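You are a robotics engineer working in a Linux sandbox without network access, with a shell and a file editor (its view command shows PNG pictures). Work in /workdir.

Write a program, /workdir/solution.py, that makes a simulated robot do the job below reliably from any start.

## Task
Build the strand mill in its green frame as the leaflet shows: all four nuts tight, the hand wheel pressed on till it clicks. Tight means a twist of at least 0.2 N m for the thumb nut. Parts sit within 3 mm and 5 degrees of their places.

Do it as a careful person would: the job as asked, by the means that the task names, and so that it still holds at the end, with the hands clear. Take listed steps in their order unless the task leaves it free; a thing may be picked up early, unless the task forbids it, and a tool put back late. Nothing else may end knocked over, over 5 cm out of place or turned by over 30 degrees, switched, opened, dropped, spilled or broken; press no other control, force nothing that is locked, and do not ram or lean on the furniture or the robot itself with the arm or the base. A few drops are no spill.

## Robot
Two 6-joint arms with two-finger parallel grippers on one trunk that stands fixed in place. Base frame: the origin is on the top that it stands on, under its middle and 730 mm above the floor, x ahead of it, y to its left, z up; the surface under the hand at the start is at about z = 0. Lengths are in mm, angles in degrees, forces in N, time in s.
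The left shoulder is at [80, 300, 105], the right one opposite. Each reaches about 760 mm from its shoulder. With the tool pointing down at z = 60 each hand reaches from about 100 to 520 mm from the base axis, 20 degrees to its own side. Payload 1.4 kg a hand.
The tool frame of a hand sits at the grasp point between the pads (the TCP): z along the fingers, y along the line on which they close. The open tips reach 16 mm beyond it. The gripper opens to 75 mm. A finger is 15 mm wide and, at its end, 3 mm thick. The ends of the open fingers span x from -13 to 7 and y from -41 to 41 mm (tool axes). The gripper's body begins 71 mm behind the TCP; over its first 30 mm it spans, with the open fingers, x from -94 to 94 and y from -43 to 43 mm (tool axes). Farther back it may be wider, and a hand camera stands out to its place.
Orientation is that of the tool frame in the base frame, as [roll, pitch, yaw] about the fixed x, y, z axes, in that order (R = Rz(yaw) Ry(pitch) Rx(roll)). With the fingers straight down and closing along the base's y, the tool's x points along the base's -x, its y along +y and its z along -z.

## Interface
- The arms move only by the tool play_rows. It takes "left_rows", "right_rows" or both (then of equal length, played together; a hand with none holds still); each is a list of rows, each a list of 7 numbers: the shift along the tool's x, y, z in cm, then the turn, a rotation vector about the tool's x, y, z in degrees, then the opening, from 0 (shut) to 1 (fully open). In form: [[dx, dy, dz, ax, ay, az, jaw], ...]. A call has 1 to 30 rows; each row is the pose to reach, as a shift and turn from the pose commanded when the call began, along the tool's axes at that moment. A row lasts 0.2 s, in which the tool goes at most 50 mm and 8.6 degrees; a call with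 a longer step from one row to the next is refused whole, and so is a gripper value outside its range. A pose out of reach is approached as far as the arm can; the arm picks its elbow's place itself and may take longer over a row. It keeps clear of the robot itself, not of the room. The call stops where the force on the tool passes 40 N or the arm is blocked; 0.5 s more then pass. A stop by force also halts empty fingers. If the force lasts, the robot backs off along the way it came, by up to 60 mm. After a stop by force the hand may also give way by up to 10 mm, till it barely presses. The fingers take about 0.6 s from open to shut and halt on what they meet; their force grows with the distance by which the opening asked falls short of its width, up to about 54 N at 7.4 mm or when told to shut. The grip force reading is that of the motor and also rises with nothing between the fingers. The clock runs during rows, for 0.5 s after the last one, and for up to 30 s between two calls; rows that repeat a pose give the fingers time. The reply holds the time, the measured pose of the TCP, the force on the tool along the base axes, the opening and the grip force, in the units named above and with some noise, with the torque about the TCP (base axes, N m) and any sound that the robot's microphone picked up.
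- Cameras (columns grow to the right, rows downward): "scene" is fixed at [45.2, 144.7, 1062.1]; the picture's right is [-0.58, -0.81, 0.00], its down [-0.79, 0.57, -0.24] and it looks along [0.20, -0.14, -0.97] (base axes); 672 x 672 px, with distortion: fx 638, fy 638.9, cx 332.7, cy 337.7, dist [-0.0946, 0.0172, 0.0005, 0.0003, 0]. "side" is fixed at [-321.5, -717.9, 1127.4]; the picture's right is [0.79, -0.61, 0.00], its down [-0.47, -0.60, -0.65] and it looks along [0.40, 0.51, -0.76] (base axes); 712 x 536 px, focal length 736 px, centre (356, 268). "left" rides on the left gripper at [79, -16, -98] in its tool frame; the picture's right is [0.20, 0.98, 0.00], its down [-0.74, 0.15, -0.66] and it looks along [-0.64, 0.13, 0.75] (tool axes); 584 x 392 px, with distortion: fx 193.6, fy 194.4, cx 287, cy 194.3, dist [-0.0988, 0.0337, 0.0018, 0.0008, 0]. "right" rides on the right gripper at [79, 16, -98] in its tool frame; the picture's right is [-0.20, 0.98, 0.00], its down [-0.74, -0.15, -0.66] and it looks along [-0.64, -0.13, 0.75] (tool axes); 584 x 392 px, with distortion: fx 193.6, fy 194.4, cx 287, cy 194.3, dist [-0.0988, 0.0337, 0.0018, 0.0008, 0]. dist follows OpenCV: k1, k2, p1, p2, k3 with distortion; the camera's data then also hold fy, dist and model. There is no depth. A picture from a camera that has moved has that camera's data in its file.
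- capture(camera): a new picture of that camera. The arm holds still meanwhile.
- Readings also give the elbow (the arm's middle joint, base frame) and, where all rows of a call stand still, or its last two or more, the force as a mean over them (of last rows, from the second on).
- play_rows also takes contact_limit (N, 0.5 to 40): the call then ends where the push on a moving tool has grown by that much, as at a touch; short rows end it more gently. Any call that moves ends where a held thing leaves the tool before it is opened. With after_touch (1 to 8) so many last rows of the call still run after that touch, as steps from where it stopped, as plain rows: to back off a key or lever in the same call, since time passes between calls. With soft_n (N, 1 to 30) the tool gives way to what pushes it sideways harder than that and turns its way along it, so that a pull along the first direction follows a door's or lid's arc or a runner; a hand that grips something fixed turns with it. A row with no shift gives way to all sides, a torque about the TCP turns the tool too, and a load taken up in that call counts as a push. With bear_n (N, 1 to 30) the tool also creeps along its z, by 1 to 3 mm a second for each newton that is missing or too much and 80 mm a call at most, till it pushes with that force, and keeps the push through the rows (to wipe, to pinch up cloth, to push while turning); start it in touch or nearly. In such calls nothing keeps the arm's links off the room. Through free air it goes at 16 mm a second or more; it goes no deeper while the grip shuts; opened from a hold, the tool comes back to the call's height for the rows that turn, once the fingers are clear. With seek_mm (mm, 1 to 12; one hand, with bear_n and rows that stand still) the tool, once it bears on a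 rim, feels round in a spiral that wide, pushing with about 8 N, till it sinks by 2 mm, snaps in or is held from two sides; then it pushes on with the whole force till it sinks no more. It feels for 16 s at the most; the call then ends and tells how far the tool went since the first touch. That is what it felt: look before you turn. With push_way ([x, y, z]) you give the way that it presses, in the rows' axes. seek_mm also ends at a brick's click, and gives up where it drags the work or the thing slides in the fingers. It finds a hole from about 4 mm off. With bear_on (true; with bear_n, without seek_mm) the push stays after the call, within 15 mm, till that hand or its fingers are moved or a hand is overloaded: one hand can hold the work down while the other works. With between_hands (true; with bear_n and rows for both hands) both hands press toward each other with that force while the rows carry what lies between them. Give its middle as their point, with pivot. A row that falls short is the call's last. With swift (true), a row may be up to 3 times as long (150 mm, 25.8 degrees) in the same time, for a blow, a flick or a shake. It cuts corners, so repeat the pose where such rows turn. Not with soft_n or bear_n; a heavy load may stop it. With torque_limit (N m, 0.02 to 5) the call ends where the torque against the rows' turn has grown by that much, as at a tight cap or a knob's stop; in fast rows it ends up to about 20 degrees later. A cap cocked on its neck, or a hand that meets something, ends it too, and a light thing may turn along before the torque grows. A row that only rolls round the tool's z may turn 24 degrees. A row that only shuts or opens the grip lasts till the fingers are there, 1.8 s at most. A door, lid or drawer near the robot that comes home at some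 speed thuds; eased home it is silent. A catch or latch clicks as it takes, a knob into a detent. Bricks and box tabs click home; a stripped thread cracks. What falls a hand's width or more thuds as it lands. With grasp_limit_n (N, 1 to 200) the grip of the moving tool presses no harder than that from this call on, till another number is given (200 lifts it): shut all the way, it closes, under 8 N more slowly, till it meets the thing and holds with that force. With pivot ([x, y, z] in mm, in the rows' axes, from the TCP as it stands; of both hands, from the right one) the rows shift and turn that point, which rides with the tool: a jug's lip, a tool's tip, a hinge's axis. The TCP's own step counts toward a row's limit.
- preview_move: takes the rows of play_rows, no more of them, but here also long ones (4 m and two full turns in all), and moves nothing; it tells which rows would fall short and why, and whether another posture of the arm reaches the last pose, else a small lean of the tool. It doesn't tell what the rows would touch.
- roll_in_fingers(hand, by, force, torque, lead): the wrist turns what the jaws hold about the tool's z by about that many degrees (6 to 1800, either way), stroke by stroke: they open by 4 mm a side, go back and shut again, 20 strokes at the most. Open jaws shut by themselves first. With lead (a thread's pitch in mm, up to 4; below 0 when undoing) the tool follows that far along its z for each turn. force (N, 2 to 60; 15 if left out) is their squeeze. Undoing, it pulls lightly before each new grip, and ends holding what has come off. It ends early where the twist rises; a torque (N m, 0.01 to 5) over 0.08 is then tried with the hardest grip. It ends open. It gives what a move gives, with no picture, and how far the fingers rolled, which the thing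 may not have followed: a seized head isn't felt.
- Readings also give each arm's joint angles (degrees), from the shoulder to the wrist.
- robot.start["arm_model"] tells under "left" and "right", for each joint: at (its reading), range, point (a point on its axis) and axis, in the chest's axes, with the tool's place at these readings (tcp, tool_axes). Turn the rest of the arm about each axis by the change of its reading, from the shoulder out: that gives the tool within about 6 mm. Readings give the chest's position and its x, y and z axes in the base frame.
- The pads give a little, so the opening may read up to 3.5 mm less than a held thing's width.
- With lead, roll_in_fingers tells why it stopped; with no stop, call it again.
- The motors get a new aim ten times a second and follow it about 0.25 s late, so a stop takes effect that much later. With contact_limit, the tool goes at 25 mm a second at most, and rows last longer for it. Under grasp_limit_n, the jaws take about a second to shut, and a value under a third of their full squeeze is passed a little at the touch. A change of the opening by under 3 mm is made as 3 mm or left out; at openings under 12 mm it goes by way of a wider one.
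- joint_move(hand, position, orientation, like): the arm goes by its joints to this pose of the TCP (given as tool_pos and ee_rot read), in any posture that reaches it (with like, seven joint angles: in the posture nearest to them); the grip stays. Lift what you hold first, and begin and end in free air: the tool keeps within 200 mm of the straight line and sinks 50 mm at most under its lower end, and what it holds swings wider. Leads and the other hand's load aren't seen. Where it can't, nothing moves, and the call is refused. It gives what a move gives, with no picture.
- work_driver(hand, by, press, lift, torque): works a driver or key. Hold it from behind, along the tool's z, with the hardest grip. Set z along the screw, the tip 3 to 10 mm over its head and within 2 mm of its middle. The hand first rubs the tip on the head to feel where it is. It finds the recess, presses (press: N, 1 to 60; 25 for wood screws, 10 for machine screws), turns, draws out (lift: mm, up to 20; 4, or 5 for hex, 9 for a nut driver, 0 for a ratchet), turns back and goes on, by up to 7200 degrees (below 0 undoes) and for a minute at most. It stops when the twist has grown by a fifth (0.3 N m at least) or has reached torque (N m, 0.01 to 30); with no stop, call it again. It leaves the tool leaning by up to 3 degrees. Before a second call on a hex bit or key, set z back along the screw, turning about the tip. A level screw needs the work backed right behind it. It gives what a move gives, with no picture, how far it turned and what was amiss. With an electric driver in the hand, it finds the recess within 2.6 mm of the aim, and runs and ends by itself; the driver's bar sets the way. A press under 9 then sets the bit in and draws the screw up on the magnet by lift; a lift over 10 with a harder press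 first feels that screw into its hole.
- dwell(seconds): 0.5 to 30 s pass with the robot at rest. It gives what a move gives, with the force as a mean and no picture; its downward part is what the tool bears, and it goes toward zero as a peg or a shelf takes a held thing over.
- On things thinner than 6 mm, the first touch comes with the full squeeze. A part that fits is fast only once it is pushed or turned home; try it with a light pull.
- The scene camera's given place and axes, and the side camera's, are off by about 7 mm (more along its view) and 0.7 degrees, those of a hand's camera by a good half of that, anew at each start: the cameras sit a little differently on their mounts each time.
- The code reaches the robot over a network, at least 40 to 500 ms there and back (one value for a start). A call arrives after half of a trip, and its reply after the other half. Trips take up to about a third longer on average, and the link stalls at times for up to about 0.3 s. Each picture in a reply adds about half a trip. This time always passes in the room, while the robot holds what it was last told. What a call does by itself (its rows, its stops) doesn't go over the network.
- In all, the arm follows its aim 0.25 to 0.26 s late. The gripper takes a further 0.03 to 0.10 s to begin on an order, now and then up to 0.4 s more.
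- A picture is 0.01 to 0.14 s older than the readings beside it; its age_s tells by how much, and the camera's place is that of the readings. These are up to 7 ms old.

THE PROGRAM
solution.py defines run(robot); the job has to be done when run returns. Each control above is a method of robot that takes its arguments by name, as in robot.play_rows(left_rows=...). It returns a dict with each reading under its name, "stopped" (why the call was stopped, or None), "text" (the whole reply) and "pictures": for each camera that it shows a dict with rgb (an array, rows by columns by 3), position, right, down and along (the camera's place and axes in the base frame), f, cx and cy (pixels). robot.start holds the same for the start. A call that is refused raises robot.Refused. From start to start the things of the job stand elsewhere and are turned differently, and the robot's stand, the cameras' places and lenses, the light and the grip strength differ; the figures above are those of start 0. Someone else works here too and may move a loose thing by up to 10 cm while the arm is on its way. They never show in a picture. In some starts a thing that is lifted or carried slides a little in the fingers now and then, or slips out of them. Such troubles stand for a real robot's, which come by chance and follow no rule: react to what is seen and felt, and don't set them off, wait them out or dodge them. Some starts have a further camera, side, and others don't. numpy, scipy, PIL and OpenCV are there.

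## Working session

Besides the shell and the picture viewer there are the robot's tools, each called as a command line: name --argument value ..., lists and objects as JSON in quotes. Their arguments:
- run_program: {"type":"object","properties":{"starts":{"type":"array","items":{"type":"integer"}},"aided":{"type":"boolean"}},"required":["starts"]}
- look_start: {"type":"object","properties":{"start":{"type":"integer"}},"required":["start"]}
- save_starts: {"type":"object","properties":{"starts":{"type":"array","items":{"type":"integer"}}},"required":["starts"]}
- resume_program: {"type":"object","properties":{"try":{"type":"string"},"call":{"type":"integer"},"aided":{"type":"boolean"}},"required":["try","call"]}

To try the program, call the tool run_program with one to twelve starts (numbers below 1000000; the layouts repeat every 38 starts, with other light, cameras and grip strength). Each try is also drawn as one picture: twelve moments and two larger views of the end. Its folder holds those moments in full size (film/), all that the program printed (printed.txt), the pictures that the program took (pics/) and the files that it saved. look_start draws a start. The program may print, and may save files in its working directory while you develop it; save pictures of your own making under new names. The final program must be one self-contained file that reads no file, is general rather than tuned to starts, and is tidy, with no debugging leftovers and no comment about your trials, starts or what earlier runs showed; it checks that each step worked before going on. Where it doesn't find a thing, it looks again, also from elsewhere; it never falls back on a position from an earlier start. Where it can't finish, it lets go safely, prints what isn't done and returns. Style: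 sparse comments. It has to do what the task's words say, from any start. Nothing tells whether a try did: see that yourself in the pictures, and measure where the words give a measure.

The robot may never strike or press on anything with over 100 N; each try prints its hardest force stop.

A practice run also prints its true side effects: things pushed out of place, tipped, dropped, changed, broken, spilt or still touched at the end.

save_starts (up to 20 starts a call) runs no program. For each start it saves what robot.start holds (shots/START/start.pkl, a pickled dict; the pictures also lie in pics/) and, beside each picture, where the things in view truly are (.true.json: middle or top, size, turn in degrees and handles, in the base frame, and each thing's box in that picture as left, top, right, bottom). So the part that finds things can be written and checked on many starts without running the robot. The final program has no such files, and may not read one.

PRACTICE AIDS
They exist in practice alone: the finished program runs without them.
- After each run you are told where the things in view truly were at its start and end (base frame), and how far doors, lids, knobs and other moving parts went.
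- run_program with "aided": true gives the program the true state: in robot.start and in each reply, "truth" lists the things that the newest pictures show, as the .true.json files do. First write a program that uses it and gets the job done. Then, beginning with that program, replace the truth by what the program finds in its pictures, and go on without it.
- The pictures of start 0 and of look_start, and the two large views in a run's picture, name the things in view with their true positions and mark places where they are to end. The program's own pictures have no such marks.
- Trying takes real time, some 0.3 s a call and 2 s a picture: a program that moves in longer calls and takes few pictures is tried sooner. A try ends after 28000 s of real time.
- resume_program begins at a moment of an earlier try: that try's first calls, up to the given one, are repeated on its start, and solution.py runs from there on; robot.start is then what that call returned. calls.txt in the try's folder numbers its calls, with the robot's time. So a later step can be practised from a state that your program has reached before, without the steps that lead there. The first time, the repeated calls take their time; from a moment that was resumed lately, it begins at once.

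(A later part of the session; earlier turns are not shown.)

View /workdir/m1.png

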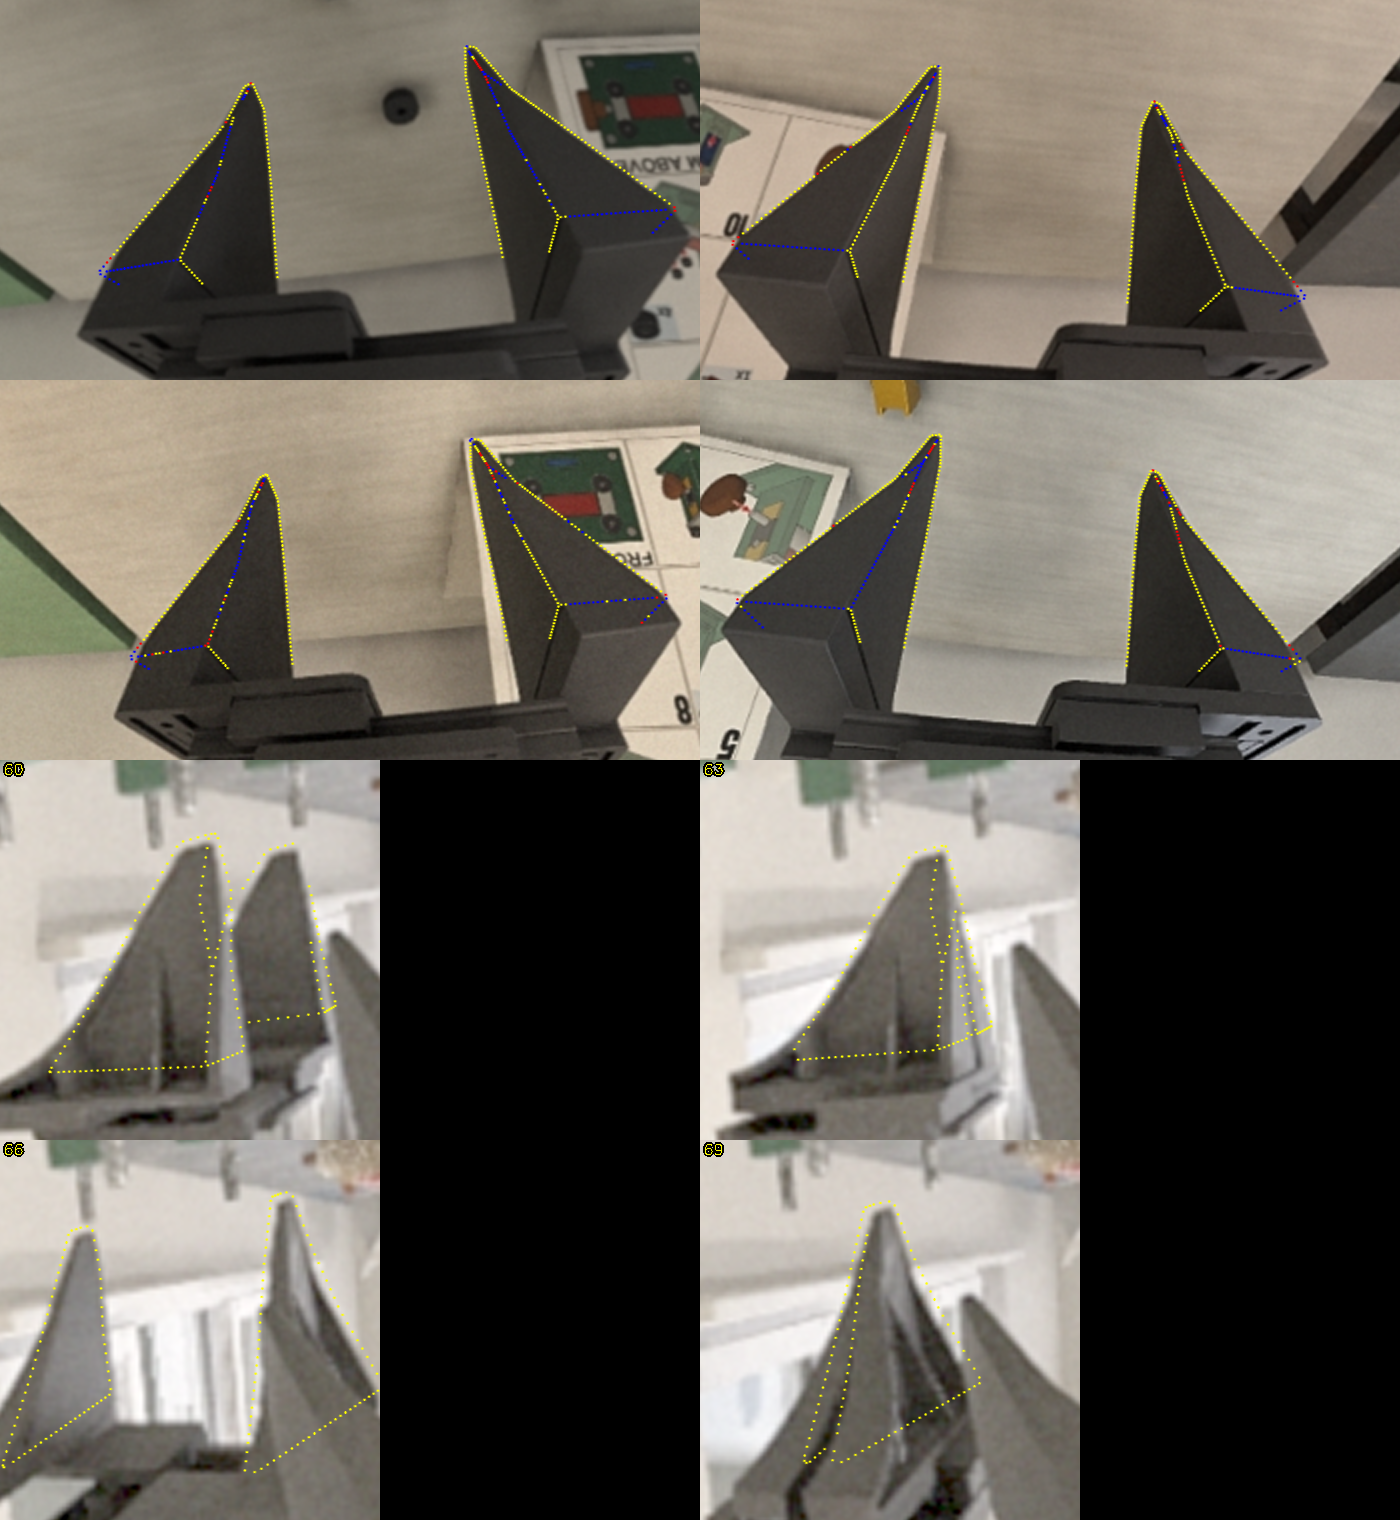

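```bash
cd /workdir; ls; ls dev; cat dev/geo.py; cat dev/see.py; cat dev/parts.py
```

```text
dev
m1.png
pics
runs
shots
solution.py
start0
ba.py
base.py
cal.pkl
dbg.py
e1.py
e2.py
e3.py
e4.py
fing.pkl
fr.pkl
fr2.pkl
fr3.pkl
geo.py
grip.pkl
kin.py
lib.py
mont.py
parts.py
see.py
t1.py
t10.py
t11.py
t12.py
t2.py
t3.py
t4.py
t5.py
t6.py
t7.py
t8.py
t9.py
import cv2
import numpy as np
from scipy.spatial import ConvexHull
from scipy.spatial.transform import Rotation

# ---------------------------------------------------------------- poses (mm, degrees)

EX, EY, EZ = np.eye(3)
DOWN = np.diag([-1.0, 1.0, -1.0])
inv = np.linalg.inv
norm = np.linalg.norm


def rot(v):
    return Rotation.from_rotvec(v, degrees=True).as_matrix()


def rotvec(R):
    return Rotation.from_matrix(R[:3, :3]).as_rotvec(degrees=True)


def pose(p=(0, 0, 0), R=None):
    T = np.eye(4)
    T[:3, 3] = p
    if R is not None:
        T[:3, :3] = R
    return T


def flat(x, y, z=0.0, yaw=0.0):
    return pose((x, y, z), rot(EZ * yaw))


def twist(x):
    return pose(x[:3], rot(x[3:]))


def untwist(T):
    return np.r_[T[:3, 3], rotvec(T)]


def carry(T, p):
    return np.asarray(p) @ T[:3, :3].T + T[:3, 3]


def shifted(T, d):
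    return pose(T[:3, 3] + d, T[:3, :3])


def heading(T):
    return np.degrees(np.arctan2(T[1, 0], T[0, 0]))


def unit(v):
    return v / np.maximum(norm(v, axis=-1, keepdims=True), 1e-9)


def ramp(x, a, b):
    return np.clip((x - a) / (b - a), 0, 1)


# ---------------------------------------------------------------- shapes

class Solid:
    """A convex solid, less any convex cuts."""

    def __init__(self, points, paint, bevel=0.0, cuts=()):
        self.points = np.asarray(points, float)
        self.paint, self.bevel, self.cuts = paint, bevel, cuts
        hull = ConvexHull(self.points)
        planes = np.unique(hull.equations.round(6), axis=0)
        self.normals, self.offsets = planes[:, :3], -planes[:, 3]
        self.middle = (self.points.min(0) + self.points.max(0)) / 2
        self.radius = norm(self.points - self.middle, axis=1).max()
        edges = []
        for i, around in enumerate(hull.neighbors):
            for k, j in enumerate(around):
                n, m = hull.equations[i, :3], hull.equations[j, :3]
                if j > i and n @ m < 0.99999:
                    edges.append([*self.points[np.delete(hull.simplices[i], k)], n, m])
        self.edges = np.array(edges)

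    def span(self, eye, rays):
        slope = rays @ self.normals.T
        slope[np.abs(slope) < 1e-9] = 1e-9
        t = (self.offsets - self.normals @ eye) / slope
        near, far = np.where(slope < 0, t, -1e9), np.where(slope > 0, t, 1e9)
        return near.max(1), far.min(1), self.normals[near.argmax(1)], self.normals[far.argmin(1)]

    def hit(self, eye, rays):
        near, far, normal, _ = self.span(eye, rays)
        spans = [cut.span(eye, rays) for cut in self.cuts]
        for enter, leave, _, wall in spans * min(2, len(spans)):
            inside = (enter <= near + 1e-4) & (leave > near)
            near, normal = np.where(inside, leave, near), np.where(inside[:, None], -wall, normal)
        return np.where((near < far - 1e-3) & (near > 0), near, np.inf), normal


def prism(outline, lo, hi, paint=None, axis=2, **more):
    points = np.array([[a, b, c] for a, b in outline for c in (lo, hi)])
    return Solid(points[:, ([2, 0, 1], [0, 2, 1], [0, 1, 2])[axis]], paint, **more)


def box(xs, ys, zs, paint=None, **more):
    return prism([(x, y) for x in xs for y in ys], *zs, paint, **more)


def ring(a, b, r, sides=24, phase=0.0):
    angles = np.radians(phase + np.arange(sides) * 360 / sides)
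    return np.c_[a + r * np.cos(angles), b + r * np.sin(angles)]


def pm(x):
    return -x, x

# ---------------------------------------------------------------- pictures

PAINTS = ("green", "brass", "black", "steel", "red", "blue", "brown", "wood", "finger")


def likeness(rgb):
    """How much each colour (scaled so that the table is 1) looks like each paint."""
    logs = np.log(rgb + 0.04)
    u, v = logs[..., 0] - logs[..., 1], logs[..., 2] - logs[..., 1]
    light = rgb.mean(-1)
    grey = ramp(np.abs(u), 0.3, 0.16) * ramp(np.abs(v - 0.04), 0.36, 0.2)
    dark = grey * ramp(light, 0.62, 0.42)
    return np.stack([
        ramp(u, -0.12, -0.28) * ramp(v, 0.2, 0.05),
        ramp(v, -0.5, -0.8) * ramp(u, 0.65, 0.5) * ramp(u, -0.1, 0.0),
        dark,
        grey * ramp(light, 0.15, 0.3),
        ramp(u, 0.55, 0.8) * ramp(v, -0.45, -0.3),
        ramp(v, 0.25, 0.45) * ramp(u, -0.1, -0.3),
        ramp(u, 0.2, 0.35) * ramp(u, 0.95, 0.8) * ramp(v, -0.08, -0.2) * ramp(v, -0.95, -0.75),
        ramp(u, 0.08, 0.18) * ramp(u, 0.65, 0.5) * ramp(v, -0.15, -0.28) * ramp(v, -1.0, -0.8),
        dark], -1)


class Shot:
    """A picture with its lens; self.T is the camera's pose as far as it is known."""

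    def __init__(self, picture):
        axes = np.column_stack([picture[k] for k in ("right", "down", "along")])
        u, _, vt = np.linalg.svd(axes)
        self.T = pose(picture["position"], u @ vt)
        self.focal = np.array([picture["f"], picture.get("fy", picture["f"])])
        self.centre = np.array([picture["cx"], picture["cy"]]) - 0.5
        self.dist = np.array(picture.get("dist", np.zeros(5)), float)
        rgb = np.asarray(picture["rgb"], np.float32)
        self.size = np.array(rgb.shape[1::-1])
        some = rgb[::4, ::4].reshape(-1, 3) + 1
        pale = some[some.min(1) > 0.7 * some.max(1)]
        pale = pale[pale[:, 1] >= 0.55 * np.percentile(pale[:, 1], 90)]
        self.rgb = rgb / np.median(pale, axis=0)

    def mask(self, paint):
        return likeness(cv2.GaussianBlur(self.rgb, (0, 0), 0.6))[..., PAINTS.index(paint)]

    def pixels(self, p):
        """Pixels of points given in the camera's axes."""
        xy = p[..., :2] / np.maximum(p[..., 2:], 1e-3)
        xy = xy * np.minimum(1, 2.2 / np.maximum(norm(xy, axis=-1, keepdims=True), 1e-9))
        x, y = xy[..., 0], xy[..., 1]
        k1, k2, p1, p2, k3 = self.dist
        r = x * x + y * y
        bent = np.stack([x * k + 2 * p1 * x * y + p2 * (r + 2 * x * x),
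                         y * k + p1 * (r + 2 * y * y) + 2 * p2 * x * y], -1)
        return bent * self.focal + self.centre

    def project(self, p):
        return self.pixels(carry(inv(self.T), p))

    def rays(self, uv):
        """Unit rays, in the camera's axes, through pixels."""
        uv = np.asarray(uv, float)
        ray = np.concatenate([(uv - self.centre) / self.focal, np.ones_like(uv[..., :1])], -1)
        for _ in range(12):
            ray[..., :2] += 0.8 * (uv - self.pixels(ray)) / self.focal
        return unit(ray)

    def on_plane(self, uv, z):
        ray = self.rays(uv) @ self.T[:3, :3].T
        return self.T[:3, 3] + ray * (z - self.T[2, 3]) / np.minimum(ray[..., 2:], -1e-3)

    def shows(self, uv, margin=3):
        return ((uv >= margin) & (uv <= self.size - 1 - margin)).all(-1)

    def colours(self, uv, image=None):
        uv = np.asarray(uv, np.float32)
        image = self.rgb if image is None else image
        if not uv.size:
            return np.zeros(uv.shape[:-1] + image.shape[2:])
        grid = uv.reshape(len(uv), -1, 2)
        out = cv2.remap(image, grid[..., 0], grid[..., 1], cv2.INTER_CUBIC, borderMode=cv2.BORDER_REPLICATE)
        return np.maximum(out, 0).reshape(uv.shape[:-1] + image.shape[2:])


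def cast(scene, rays):
    """Depth, normal, paint and item that unit rays meet in a scene of (solids, pose in the camera)."""
    depth, normal = np.full(len(rays), np.inf), np.zeros((len(rays), 3))
    paint, item = np.full(len(rays), -1), np.full(len(rays), -1)
    for i, (solids, T) in enumerate(scene):
        eye, local = inv(T)[:3, 3], rays @ T[:3, :3]
        for solid in solids:
            to = solid.middle - eye
            near = np.flatnonzero(to @ to - (local @ to) ** 2 < solid.radius ** 2)
            if len(near):
                t, n = solid.hit(eye, local[near])
                closer = t < depth[near]
                k = near[closer]
                depth[k], normal[k] = t[closer], n[closer] @ T[:3, :3].T
                paint[k], item[k] = PAINTS.index(solid.paint), i
    return depth, normal, paint, item


class Outline:
    """Points along the edges of one item of a scene that a shot should show."""

    def __init__(self, shot, scene, index, spacing=2.5):
        solids, T = scene[index]
        eye = inv(T)[:3, 3]
        parts = [(s, s.bevel, 1) for s in solids] + [(c, 0.0, -1) for s in solids for c in s.cuts]
        a, b, n, m = np.concatenate([s.edges for s, _, _ in parts]).transpose(1, 0, 2)
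        bevel, sign, source = np.concatenate([[(r, g, i)] * len(s.edges) for i, (s, r, g) in enumerate(parts)]).T
        facing_n, facing_m = ((eye - a) * n).sum(1) > 0, ((eye - a) * m).sum(1) > 0
        rim, sharp = facing_n != facing_m, (n * m).sum(1) < 0.8
        wanted = np.where(sign > 0, rim | sharp & facing_n, sharp)
        length = norm(b - a, axis=1) * shot.focal[0] / np.maximum(norm((a + b) / 2 - eye, axis=1), 30)
        count = np.ceil(length / spacing).astype(int) * wanted
        e = np.repeat(np.arange(len(a)), count)
        share = (np.arange(len(e)) - (np.cumsum(count) - count)[e] + 0.5) / count[e]
        p, along = a[e] + (b - a)[e] * share[:, None], unit(b - a)[e]
        seen = shot.shows(shot.pixels(carry(T, p))) & (carry(T, p)[:, 2] > 12)
        e, p, along = e[seen], p[seen], along[seen]
        across = unit(np.cross(along, p - eye))
        across *= np.where((across * (n + m)[e]).sum(1) < 0, -1, 1)[:, None]
        far = norm(p - eye, axis=1)
        pixel = (far / shot.focal[0])[:, None]
        rays = np.concatenate([unit(carry(T, p + across * d)) for d in (-0.01, 0.01, -2 * pixel, 2 * pixel)])
        depth, normal, paint, item = (x.reshape(4, len(p), *x.shape[1:]) for x in cast(scene, rays))
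        depth = np.minimum(depth, 1e4)
        real = (np.abs(depth[:2].min(0) - far) < 0.3) & (
            (np.abs(depth[0] - depth[1]) > 1) | ((normal[0] * normal[1]).sum(1) < 0.8) | (paint[0] != paint[1]))
        real &= (paint[0] == paint[2]) & (paint[1] == paint[3])
        inset = bevel[e] * rim[e] * sharp[e] * (np.abs((across * n[e]).sum(1)) + np.abs((across * m[e]).sum(1)) - 1)
        self.points = (p - across * np.maximum(inset, 0)[:, None])[real]
        self.along, self.across, self.paints = along[real], across[real], paint[:2, real].T
        self.weight = np.minimum(1, length[e] / count[e] / spacing * 1.3)[real]
        self.edge, self.share, self.source = e[real], share[seen][real], source[e][real].astype(int)
        self.rim = (np.abs(depth[0] - depth[1]) > 1)[real]

    def match(self, shot, T, reach):
        """Looks across each point, so many pixels either way, for the edge in the picture."""
        uv = shot.pixels(carry(T, self.points))
        tangent = unit(shot.pixels(carry(T, self.points + 0.05 * self.along)) - uv)
        normal = tangent[:, ::-1] * (1, -1)
        normal *= np.sign(((shot.pixels(carry(T, self.points + 0.05 * self.across)) - uv) * normal).sum(1))[:, None]
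        steps = np.arange(-2 * reach - 4, 2 * reach + 5) / 2
        line = uv[:, None] + steps[:, None] * normal[:, None]
        strip = sum(shot.colours(line + k * tangent[:, None]) for k in (-0.8, 0, 0.8)) / 3
        light = strip ** 2.2
        slope = norm(light[:, 4:-2] - light[:, 2:-4], axis=2)
        like = likeness(strip)
        rows = np.arange(len(uv))
        sides = []
        for side, part in enumerate((np.s_[:-8], np.s_[8:])):
            own, other = self.paints[:, side], self.paints[:, 1 - side]
            sides.append(np.where((own >= 0)[:, None], like[rows, part, own], 1 - 0.7 * like[rows, part, other]))
        left, mid, right = slope[:, :-2], slope[:, 1:-1], slope[:, 2:]
        contrast = norm(strip[:, 5:-3] - strip[:, 3:-5], axis=2) / (0.25 + strip[:, 4:-4].mean(2))
        score = ((mid >= left) & (mid > right)) * np.sqrt(contrast) * sides[0] * sides[1]
        score *= np.exp(-(steps[4:-4] / reach) ** 2) * shot.shows(line[:, 4:-4])
        k = score.argmax(1)
        left, mid, right = left[rows, k], mid[rows, k], right[rows, k]
        offset = steps[4:-4][k] + np.clip(0.25 * (left - right) / np.minimum(left - 2 * mid + right, -1e-6), -0.25, 0.25)
        self.found, self.normal = uv + offset[:, None] * normal, normal
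        self.trust = ramp(contrast[rows, k], 0.04, 0.25) * (sides[0] * sides[1])[rows, k] * (score[rows, k] > 0)
        self.trust *= self.weight * np.where(self.paints[:, 0] == self.paints[:, 1], 0.3, 1)

    def miss(self, shot, T):
        return ((shot.pixels(carry(T, self.points)) - self.found) * self.normal).sum(1)

    def slopes(self, shot, T):
        """How the misses change with a twist of the item."""
        p = carry(T, self.points)
        uv = shot.pixels(p)
        grad = np.stack([((shot.pixels(p + 0.01 * d) - uv) * self.normal).sum(1) / 0.01 for d in T[:3, :3].T], 1)
        return np.c_[grad, np.radians(np.cross(self.points, grad))]


def adjoint(T):
    """Maps a twist in T's axes to the axes that T is given in."""
    R = T[:3, :3]
    return np.block([[R, np.radians(np.cross(T[:3, 3], R.T).T)], [np.zeros((3, 3)), R]])


def spread(mm, degrees):
    return np.diag(np.r_[np.ones(3) * mm, np.ones(3) * degrees])


class Fit:
    """Lays one item of a scene onto the edges of a shot; doubt's columns are the twists that it may take."""

    def __init__(self, shot, scene, index, doubt, reaches=(4, 2, 2), mean=None):
        scene = list(scene)
        solids, T = scene[index]
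        mean = T if mean is None else mean
        z = np.linalg.lstsq(doubt, untwist(inv(mean) @ T), rcond=None)[0]
        self.info, self.score, self.count = np.zeros((6, 6)), 0.0, 0.0
        for reach in reaches:
            scene[index] = solids, T
            self.outline = edge = Outline(shot, scene, index, max(2.5, reach / 2) if len(solids) > 8 else 1.5)
            if len(edge.points) < 8:
                break
            edge.match(shot, T, reach)
            for scale in np.array([1, 0.6, 0.35, 0.25]) * reach:
                miss, J = edge.miss(shot, T), edge.slopes(shot, T)
                weight = edge.trust / (1 + (miss / scale) ** 2) ** 2 / (0.3 * reach) ** 2
                self.info = J.T @ (J * weight[:, None])
                z -= np.linalg.solve(doubt.T @ self.info @ doubt + np.eye(len(z)), doubt.T @ J.T @ (weight * miss) + z)
                T = mean @ twist(doubt @ z)
            self.count = (edge.trust * np.exp(-(edge.miss(shot, T) / 0.7) ** 2)).sum()
            self.score = self.count / (edge.weight * np.where(edge.paints[:, 0] == edge.paints[:, 1], 0.1, 1)).sum()
        self.T, self.surprise = T, norm(z)


def silhouette(shot, solids, T, scale=1):
    mask = np.zeros(tuple(shot.size[::-1] // scale), np.uint8)
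    for solid in solids:
        p = carry(T, solid.points)
        if p[:, 2].min() > 5:
            cv2.fillConvexPoly(mask, cv2.convexHull((shot.pixels(p) / scale * 8).astype(np.int32)), 1, shift=3)
    return mask


def slide_onto(shot, solids, T, paint, reach):
    """Turns the pose about the lens so that the silhouette covers its paint best."""
    inside = silhouette(shot, [s for s in solids if s.paint == paint], T).astype(np.float32)
    if inside.sum() < 10:
        return T
    stencil = 1.7 * inside - 0.7 * cv2.dilate(inside, np.ones((11, 11)))
    stencil -= (stencil < 0) * 0.5
    x, y, w, h = cv2.boundingRect((stencil != 0).astype(np.uint8))
    mask = np.pad(shot.mask(paint).astype(np.float32) - 0.4, reach)
    gain = cv2.matchTemplate(mask[y:y + h + 2 * reach, x:x + w + 2 * reach], stencil[y:y + h, x:x + w], cv2.TM_CCORR)
    middle = np.array([x + w / 2, y + h / 2])
    old, new = shot.rays([middle, middle + cv2.minMaxLoc(gain)[3] - reach])
    return pose(R=rot(np.degrees(np.cross(old, new)))) @ T

# ---------------------------------------------------------------- the kit, in the frame's axes:
# x from the guide's pocket toward the towers, y along the rollers (the wheel is at -y), z up

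TOWER_Y, STUD_X, SLOT_Z, POST_Z, STUD_Z, POCKET_X = 45.0, 26.0, 44.0, 127.0, 146.0, -58.0


def frame_shape():
    solids = [box((-74.7, 49.7), pm(79.7), (0, 10), "green", bevel=1.5),
              box((-68, -48), pm(27), (10, 30.7), "green", bevel=1.5, cuts=[box((-61.6, -54.4), pm(20.6), (10, 30.7))])]
    for s in (-1, 1):
        ys = s * 39, s * 51
        solids.append(box(pm(37), ys, (10, SLOT_Z), "green", bevel=1.5))
        for t in (-1, 1):
            solids += [box((t * 10.3, t * 37), ys, (SLOT_Z, POST_Z), "green", bevel=1.5),
                       prism(ring(t * STUD_X, s * TOWER_Y, 2.9, 16), POST_Z, STUD_Z - 0.3, "steel"),
                       prism(ring(t * 50.5 - 12.5, s * 68, 6.7, 6), 10, 14.7, "steel")]
    return solids


def block_shape(height, paint, grooves):
    cuts = [box((s * 9.85, s * 14.5), pm(6.45), pm(height / 2)) for s in (-1, 1)]
    cuts += [prism([(x, s * (height / 2 + z)) for x, z in ring(0, 0, 5.5, 20) if z < 1e-6], *pm(9.4), axis=1)
             for s in grooves]
    return [box(pm(14.5), pm(9.4), pm(height / 2), paint, bevel=0.4, cuts=cuts)]


FRAME = frame_shape()
```

```bash
cd /workdir; cat dev/lib.py dev/dbg.py dev/mont.py dev/ba.py dev/t5.py dev/kin.py dev/base.py
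```

```text
for _f in ['geo','see','parts','dbg']:
    exec(compile(open(f'/workdir/dev/{_f}.py').read(),_f,'exec'))
import pickle,glob,json,sys,time
from mont import mont,label
np.set_printoptions(precision=2,suppress=True,linewidth=200)
def load(run,st='*'):
    f=glob.glob(f'/workdir/runs/{int(run):03d}_start{st}/log.pkl')
    return pickle.load(open(f[0],'rb'))
def readT(r,h):
    return pose(r[h+'_tool_pos'],Rotation.from_euler('xyz',r[h+'_ee_rot'],degrees=True).as_matrix())
def shots_of(log):
    out=[];last=None
    for i,(n,k,r) in enumerate(log):
        if 'left_tool_pos' in r:last=r
        for c,p in r['pictures'].items():
            s=Shot(p);s.cam=c;s.i=i;s.raw=p['rgb'];s.last=last;s.T0=s.T.copy();s.tag=n;out.append(s)
    return out
def draw(shot,items,sc=2,crop=None,tag=''):
    im=cv2.resize(shot.raw[...,::-1],None,fx=sc,fy=sc,interpolation=cv2.INTER_CUBIC)
    allp=[]
    for o,T in items:
        uv=shot.pixels(carry(T,o.points));allp.append(uv)
        tr=getattr(o,'trust',np.ones(len(uv)));ms=o.miss(shot,T) if hasattr(o,'found') else 0*tr
        for p,t,m in zip((uv+.5)*sc-.5,tr,ms):
            col=(255,0,0) if t<.03 else (0,0,255) if abs(m)>1 else (0,255,255)
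            cv2.circle(im,tuple(int(x) for x in p*16),10,col,-1,cv2.LINE_AA,4)
    if crop:
        p=np.vstack(allp);c=((p.min(0)+p.max(0))/2*sc).astype(int) if len(p) else shot.size*sc//2
        x=int(np.clip(c[0]-crop//2,0,max(0,im.shape[1]-crop)));y=int(np.clip(c[1]-crop//2,0,max(0,im.shape[0]-crop)))
        im=im[y:y+crop,x:x+crop]
    return label(im,tag or getattr(shot,'i',''))
import sys,cv2,numpy as np
def mont(ims,cols,out='/workdir/m1.png'):
    h=max(i.shape[0] for i in ims);w=max(i.shape[1] for i in ims)
    rows=(len(ims)+cols-1)//cols
    M=np.zeros((rows*h,cols*w,3),np.uint8)
    for k,i in enumerate(ims):
        M[k//cols*h:k//cols*h+i.shape[0],k%cols*w:k%cols*w+i.shape[1]]=i
    cv2.imwrite(out,M)
def label(i,t):
    i=np.ascontiguousarray(i);cv2.putText(i,str(t),(3,14),cv2.FONT_HERSHEY_SIMPLEX,.5,(0,0,0),3);cv2.putText(i,str(t),(3,14),cv2.FONT_HERSHEY_SIMPLEX,.5,(0,255,255),1);return i
if __name__=='__main__':
    cols=int(sys.argv[1]);sc=float(sys.argv[2])
    mont([label(cv2.resize(cv2.imread(f),None,fx=sc,fy=sc,interpolation=cv2.INTER_CUBIC),f.split('/')[-1]) for f in sys.argv[3:]],cols)
from lib import *
def allsolids(S): return list(S)+[c for s in S for c in s.cuts]
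def bundle(make,P,free,views,reaches,extra=None,doubt=None,verbose=True,sig=3.0,bias=True,occ=None):
    """views: list of [shot,T]; refines P[free] and the poses"""
    P=dict(P);P0=dict(P);b=0.0
    for reach in reaches:
        S=make(P);A=allsolids(S)
        pert=[allsolids(make(dict(P,**{k:P[k]+0.01}))) for k in free]
        data=[]
        for v in views:
            s,T=v[:2]
            scene=[(S,T)]+(occ(s) if occ else [])
            o=Outline(s,scene,0,2.0)
            if len(o.points)<8: continue
            o.match(s,T,reach)
            E=np.concatenate([x.edges for x in A])
            allp=np.vstack([x.points for x in A]);off=np.cumsum([0]+[len(x.points) for x in A])
            ia=np.array([off[k]+norm(A[k].points-E[e,0],axis=1).argmin() for e,k in zip(o.edge,o.source)])
            ib=np.array([off[k]+norm(A[k].points-E[e,1],axis=1).argmin() for e,k in zip(o.edge,o.source)])
            dP=[]
            for Q in pert:
                d=(np.vstack([x.points for x in Q])-allp)/0.01
                dP.append(d[ia]*(1-o.share[:,None])+d[ib]*o.share[:,None])
            J=o.slopes(s,T);Jp=np.stack([(J[:,:3]*d).sum(1) for d in dP],1) if free else np.zeros((len(J),0))
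            l=[s.colours((o.found+k*o.normal)[:,None]).mean((1,2)) for k in(-2,2)]
            con=(l[1]-l[0])/(l[1]+l[0]+1e-3)
            data.append((v,o,o.miss(s,T),J,np.c_[Jp,con*bias]))
        n=len(free)+1;x=np.zeros(n);x[-1]=b;dz=[np.zeros(6) for _ in data]
        for scale in np.array([1,.6,.35,.25])*reach:
            H=np.eye(n)/sig**2;g=np.r_[[(P[k]-P0[k])/sig**2 for k in free],0]*1.0;keep=[]
            for (v,o,m,J,Jp),z in zip(data,dz):
                r=m+J@z+Jp@x;w=o.trust/(1+(r/scale)**2)**2/0.5**2
                Hz=J.T@(J*w[:,None])+np.diag([.01]*3+[.05]*3);gz=J.T@(w*m);B=J.T@(Jp*w[:,None])
                if len(v)>2:
                    W=v[3];e=untwist(inv(v[2])@v[1]);Hz+=W;gz+=W@e
                H+=Jp.T@(Jp*w[:,None])-B.T@np.linalg.solve(Hz,B);g+=Jp.T@(w*m)-B.T@np.linalg.solve(Hz,gz);keep.append((Hz,gz,B))
            x=-np.linalg.solve(H,g);dz=[-np.linalg.solve(Hz,gz+B@x) for Hz,gz,B in keep]
        for k,d in zip(free,x):P[k]+=d
        b=x[-1];res=[]
        for (v,o,m,J,Jp),z in zip(data,dz):
            v[1]=v[1]@twist(z);r=m+J@z+Jp@x;res.append(r[o.trust>.3]);v[0].o=o
        res=np.concatenate(res)
        if verbose:print('reach',reach,'mad %.3f'%(1.48*np.median(np.abs(res))),'bias %.2f'%b,len(res))
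    sd=np.sqrt(np.diag(inv(H)))
    if verbose:print(' '.join('%s=%.2f(%.2f)'%(k,P[k],e) for k,e in zip(free,sd)))
    return P
from lib import *
from ba import bundle
def block(P,paint,grooves):
    h=P['h']
    cuts=[box(sorted((s*P['c'],s*P['w'])),pm(P['g']),pm(h)) for s in(-1,1)]
    for s in grooves:
        cuts.append(prism([(x,s*(h+z)) for x,z in ring(0,0,P['r'],20) if z<1e-6],-P['t'],P['t'],axis=1))
    return [box(pm(P['w']),pm(P['t']),pm(h),paint,bevel=P['bev'],cuts=cuts)]
def grab(D,ids,S,pos,yaw,paint,doubt=(12,12,12,3,3,10)):
    V=[]
    for i in ids:
        s=D[i];T=inv(s.T)@flat(*pos,yaw);best=None;rng=np.random.default_rng(0)
        for k in range(8):
            T0=T@twist((k>0)*rng.normal(size=6)*doubt*.5)
            T1=slide_onto(s,S,T0,paint,50)
            f=Fit(s,[(S,T1)],0,np.diag(doubt),(12,8,5,3,2),mean=T)
            if best is None or f.count>best.count:best=f
        print(i,'%.2f'%best.score,untwist(inv(flat(*pos,yaw))@s.T@best.T));V.append([s,best.T])
    return V
if __name__=='__main__':
    D={s.i:s for s in shots_of(load(5))}
    print([(i,s.cam[0]) for i,s in D.items()])
    P=dict(h=15.5,c=10,w=14.5,g=6.5,t=9.5,r=6,bev=.5)
    mk=lambda P:block(P,'black',(1,-1))
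    V=grab(D,[49,53,57,61],mk(P),(502,403,15.5),-126+90,'black')
    P=bundle(mk,P,['c','w','g','t','r'],V,(4,3,2,2))
    ims=[draw(s,[(s.o,T)],2.5,crop=450) for s,T in V]
    P['h']=13;mk=lambda P:block(P,'brass',(-1,))
    V=grab(D,[29,33,37,45],mk(P),(341,252,13),-84+90,'brass')
    P=bundle(mk,P,['c','w','g','t'],V,(4,3,2,2))
    ims+=[draw(s,[(s.o,T)],4,crop=450) for s,T in V]
    mont(ims,4)
import numpy as np
from scipy.spatial.transform import Rotation as Rot

def rotv(v):
    return Rot.from_rotvec(v).as_matrix()
def rpy(a):
    return Rot.from_euler('xyz', a, degrees=True).as_matrix()
def Rz(d):
    return rotv([0,0,np.radians(d)])
def Ry(d):
    return rotv([0,np.radians(d),0])
def Rx(d):
    return rotv([np.radians(d),0,0])
def pose(R,p):
    T=np.eye(4);T[:3,:3]=R;T[:3,3]=p;return T
DOWN=np.diag([-1.,1,-1])
J=[0,1,3,4,5,6]
class Chain:
    def __init__(s,m,chest):
        s.at=np.array(m['at'])[J]; s.rng=np.array(m['range'])[J]
        s.pt=np.array(m['point'])[J]+chest; s.ax=np.array(m['axis'])[J]
        s.ax/=np.linalg.norm(s.ax,axis=1)[:,None]
        u,_,v=np.linalg.svd(np.array(m['tool_axes']).T)
        s.T0=pose(u@v,np.array(m['tcp'])+chest)
    def fk(s,q,full=False):
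        T=np.eye(4);P=[];A=[]
        for i in range(6):
            P.append(T[:3,:3]@s.pt[i]+T[:3,3]);A.append(T[:3,:3]@s.ax[i])
            R=rotv(s.ax[i]*np.radians(q[i]-s.at[i]))
            T=T@pose(R,s.pt[i]-R@s.pt[i])
        T=T@s.T0
        return (T,np.array(P),np.array(A)) if full else T
    def ik(s,T,q=None,clip=False):
        if q is None:
            q=s.at.copy(); d=T[:3,3]-s.pt[0]; q[0]=np.degrees(np.arctan2(d[1],d[0]))*s.ax[0][2]
        q=np.array(q,float)
        for it in range(60):
            F,P,A=s.fk(q,True)
            e=np.r_[T[:3,3]-F[:3,3],200*Rot.from_matrix(T[:3,:3]@F[:3,:3].T).as_rotvec()]
            if np.linalg.norm(e)<0.01:break
            Jm=np.vstack([np.cross(A,F[:3,3]-P).T,200*A.T])
            d=np.degrees(np.linalg.solve(Jm.T@Jm+25*np.eye(6),Jm.T@e))
            q+=d*min(1,25/np.abs(d).max())
            if clip:q=np.clip(q,s.rng[:,0],s.rng[:,1])
        return q,np.linalg.norm(e)
import pickle, time
LOG=[]
class Bot:
    def __init__(s,robot):
        s.r=robot; s.last=robot.start
        s.cmd={h:s.read(h) for h in('left','right')}
        s.jaw={h:s.last[h+'_finger_gap']/75 for h in s.cmd}
        s.chain={h:Chain(robot.start['arm_model'][h],np.array([0,0,105.])) for h in s.cmd}
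        LOG.append(('start',{},robot.start))
    def call(s,name,tag='',**k):
        t=time.time()
        r=getattr(s.r,name)(**k)
        LOG.append((name+':'+tag,dict(k,cmd={h:s.cmd[h].copy() for h in s.cmd}),r))
        if 'left_tool_pos' in r: s.last=r
        s.dt=time.time()-t
        return r
    def read(s,h):
        return pose(rpy(s.last[h+'_ee_rot']),s.last[h+'_tool_pos'])
    def go(s,h,T,jaw=None,step=30,turn=7,hold=1,**k):
        if jaw is not None: s.jaw[h]=jaw
        while True:
            D=np.linalg.inv(s.cmd[h])@T
            v=Rot.from_matrix(D[:3,:3]).as_rotvec(degrees=True)
            n=max(1,int(np.ceil(max(np.linalg.norm(D[:3,3])/step,np.linalg.norm(v)/turn))))
            m=min(n,30-hold)
            rows=[[*map(float,D[:3,3]*(i/n)/10),*map(float,v*i/n),min(1.,float(s.jaw[h]))] for i in range(1,m+1)]
            s.cmd[h]=s.cmd[h]@pose(rotv(np.radians(v*m/n)),D[:3,3]*m/n)
            r=s.call('play_rows',**{h+'_rows':rows+[rows[-1]]*hold},**k)
            if m==n or r['stopped']: return r
def look_at(target,az,tilt,dist,roll=0):
    R=Rz(az)@Ry(-tilt)@Rz(roll)@DOWN
    return pose(R,np.array(target)-R[:,2]*dist)
def save():
    pickle.dump(LOG,open('log.pkl','wb'))
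```

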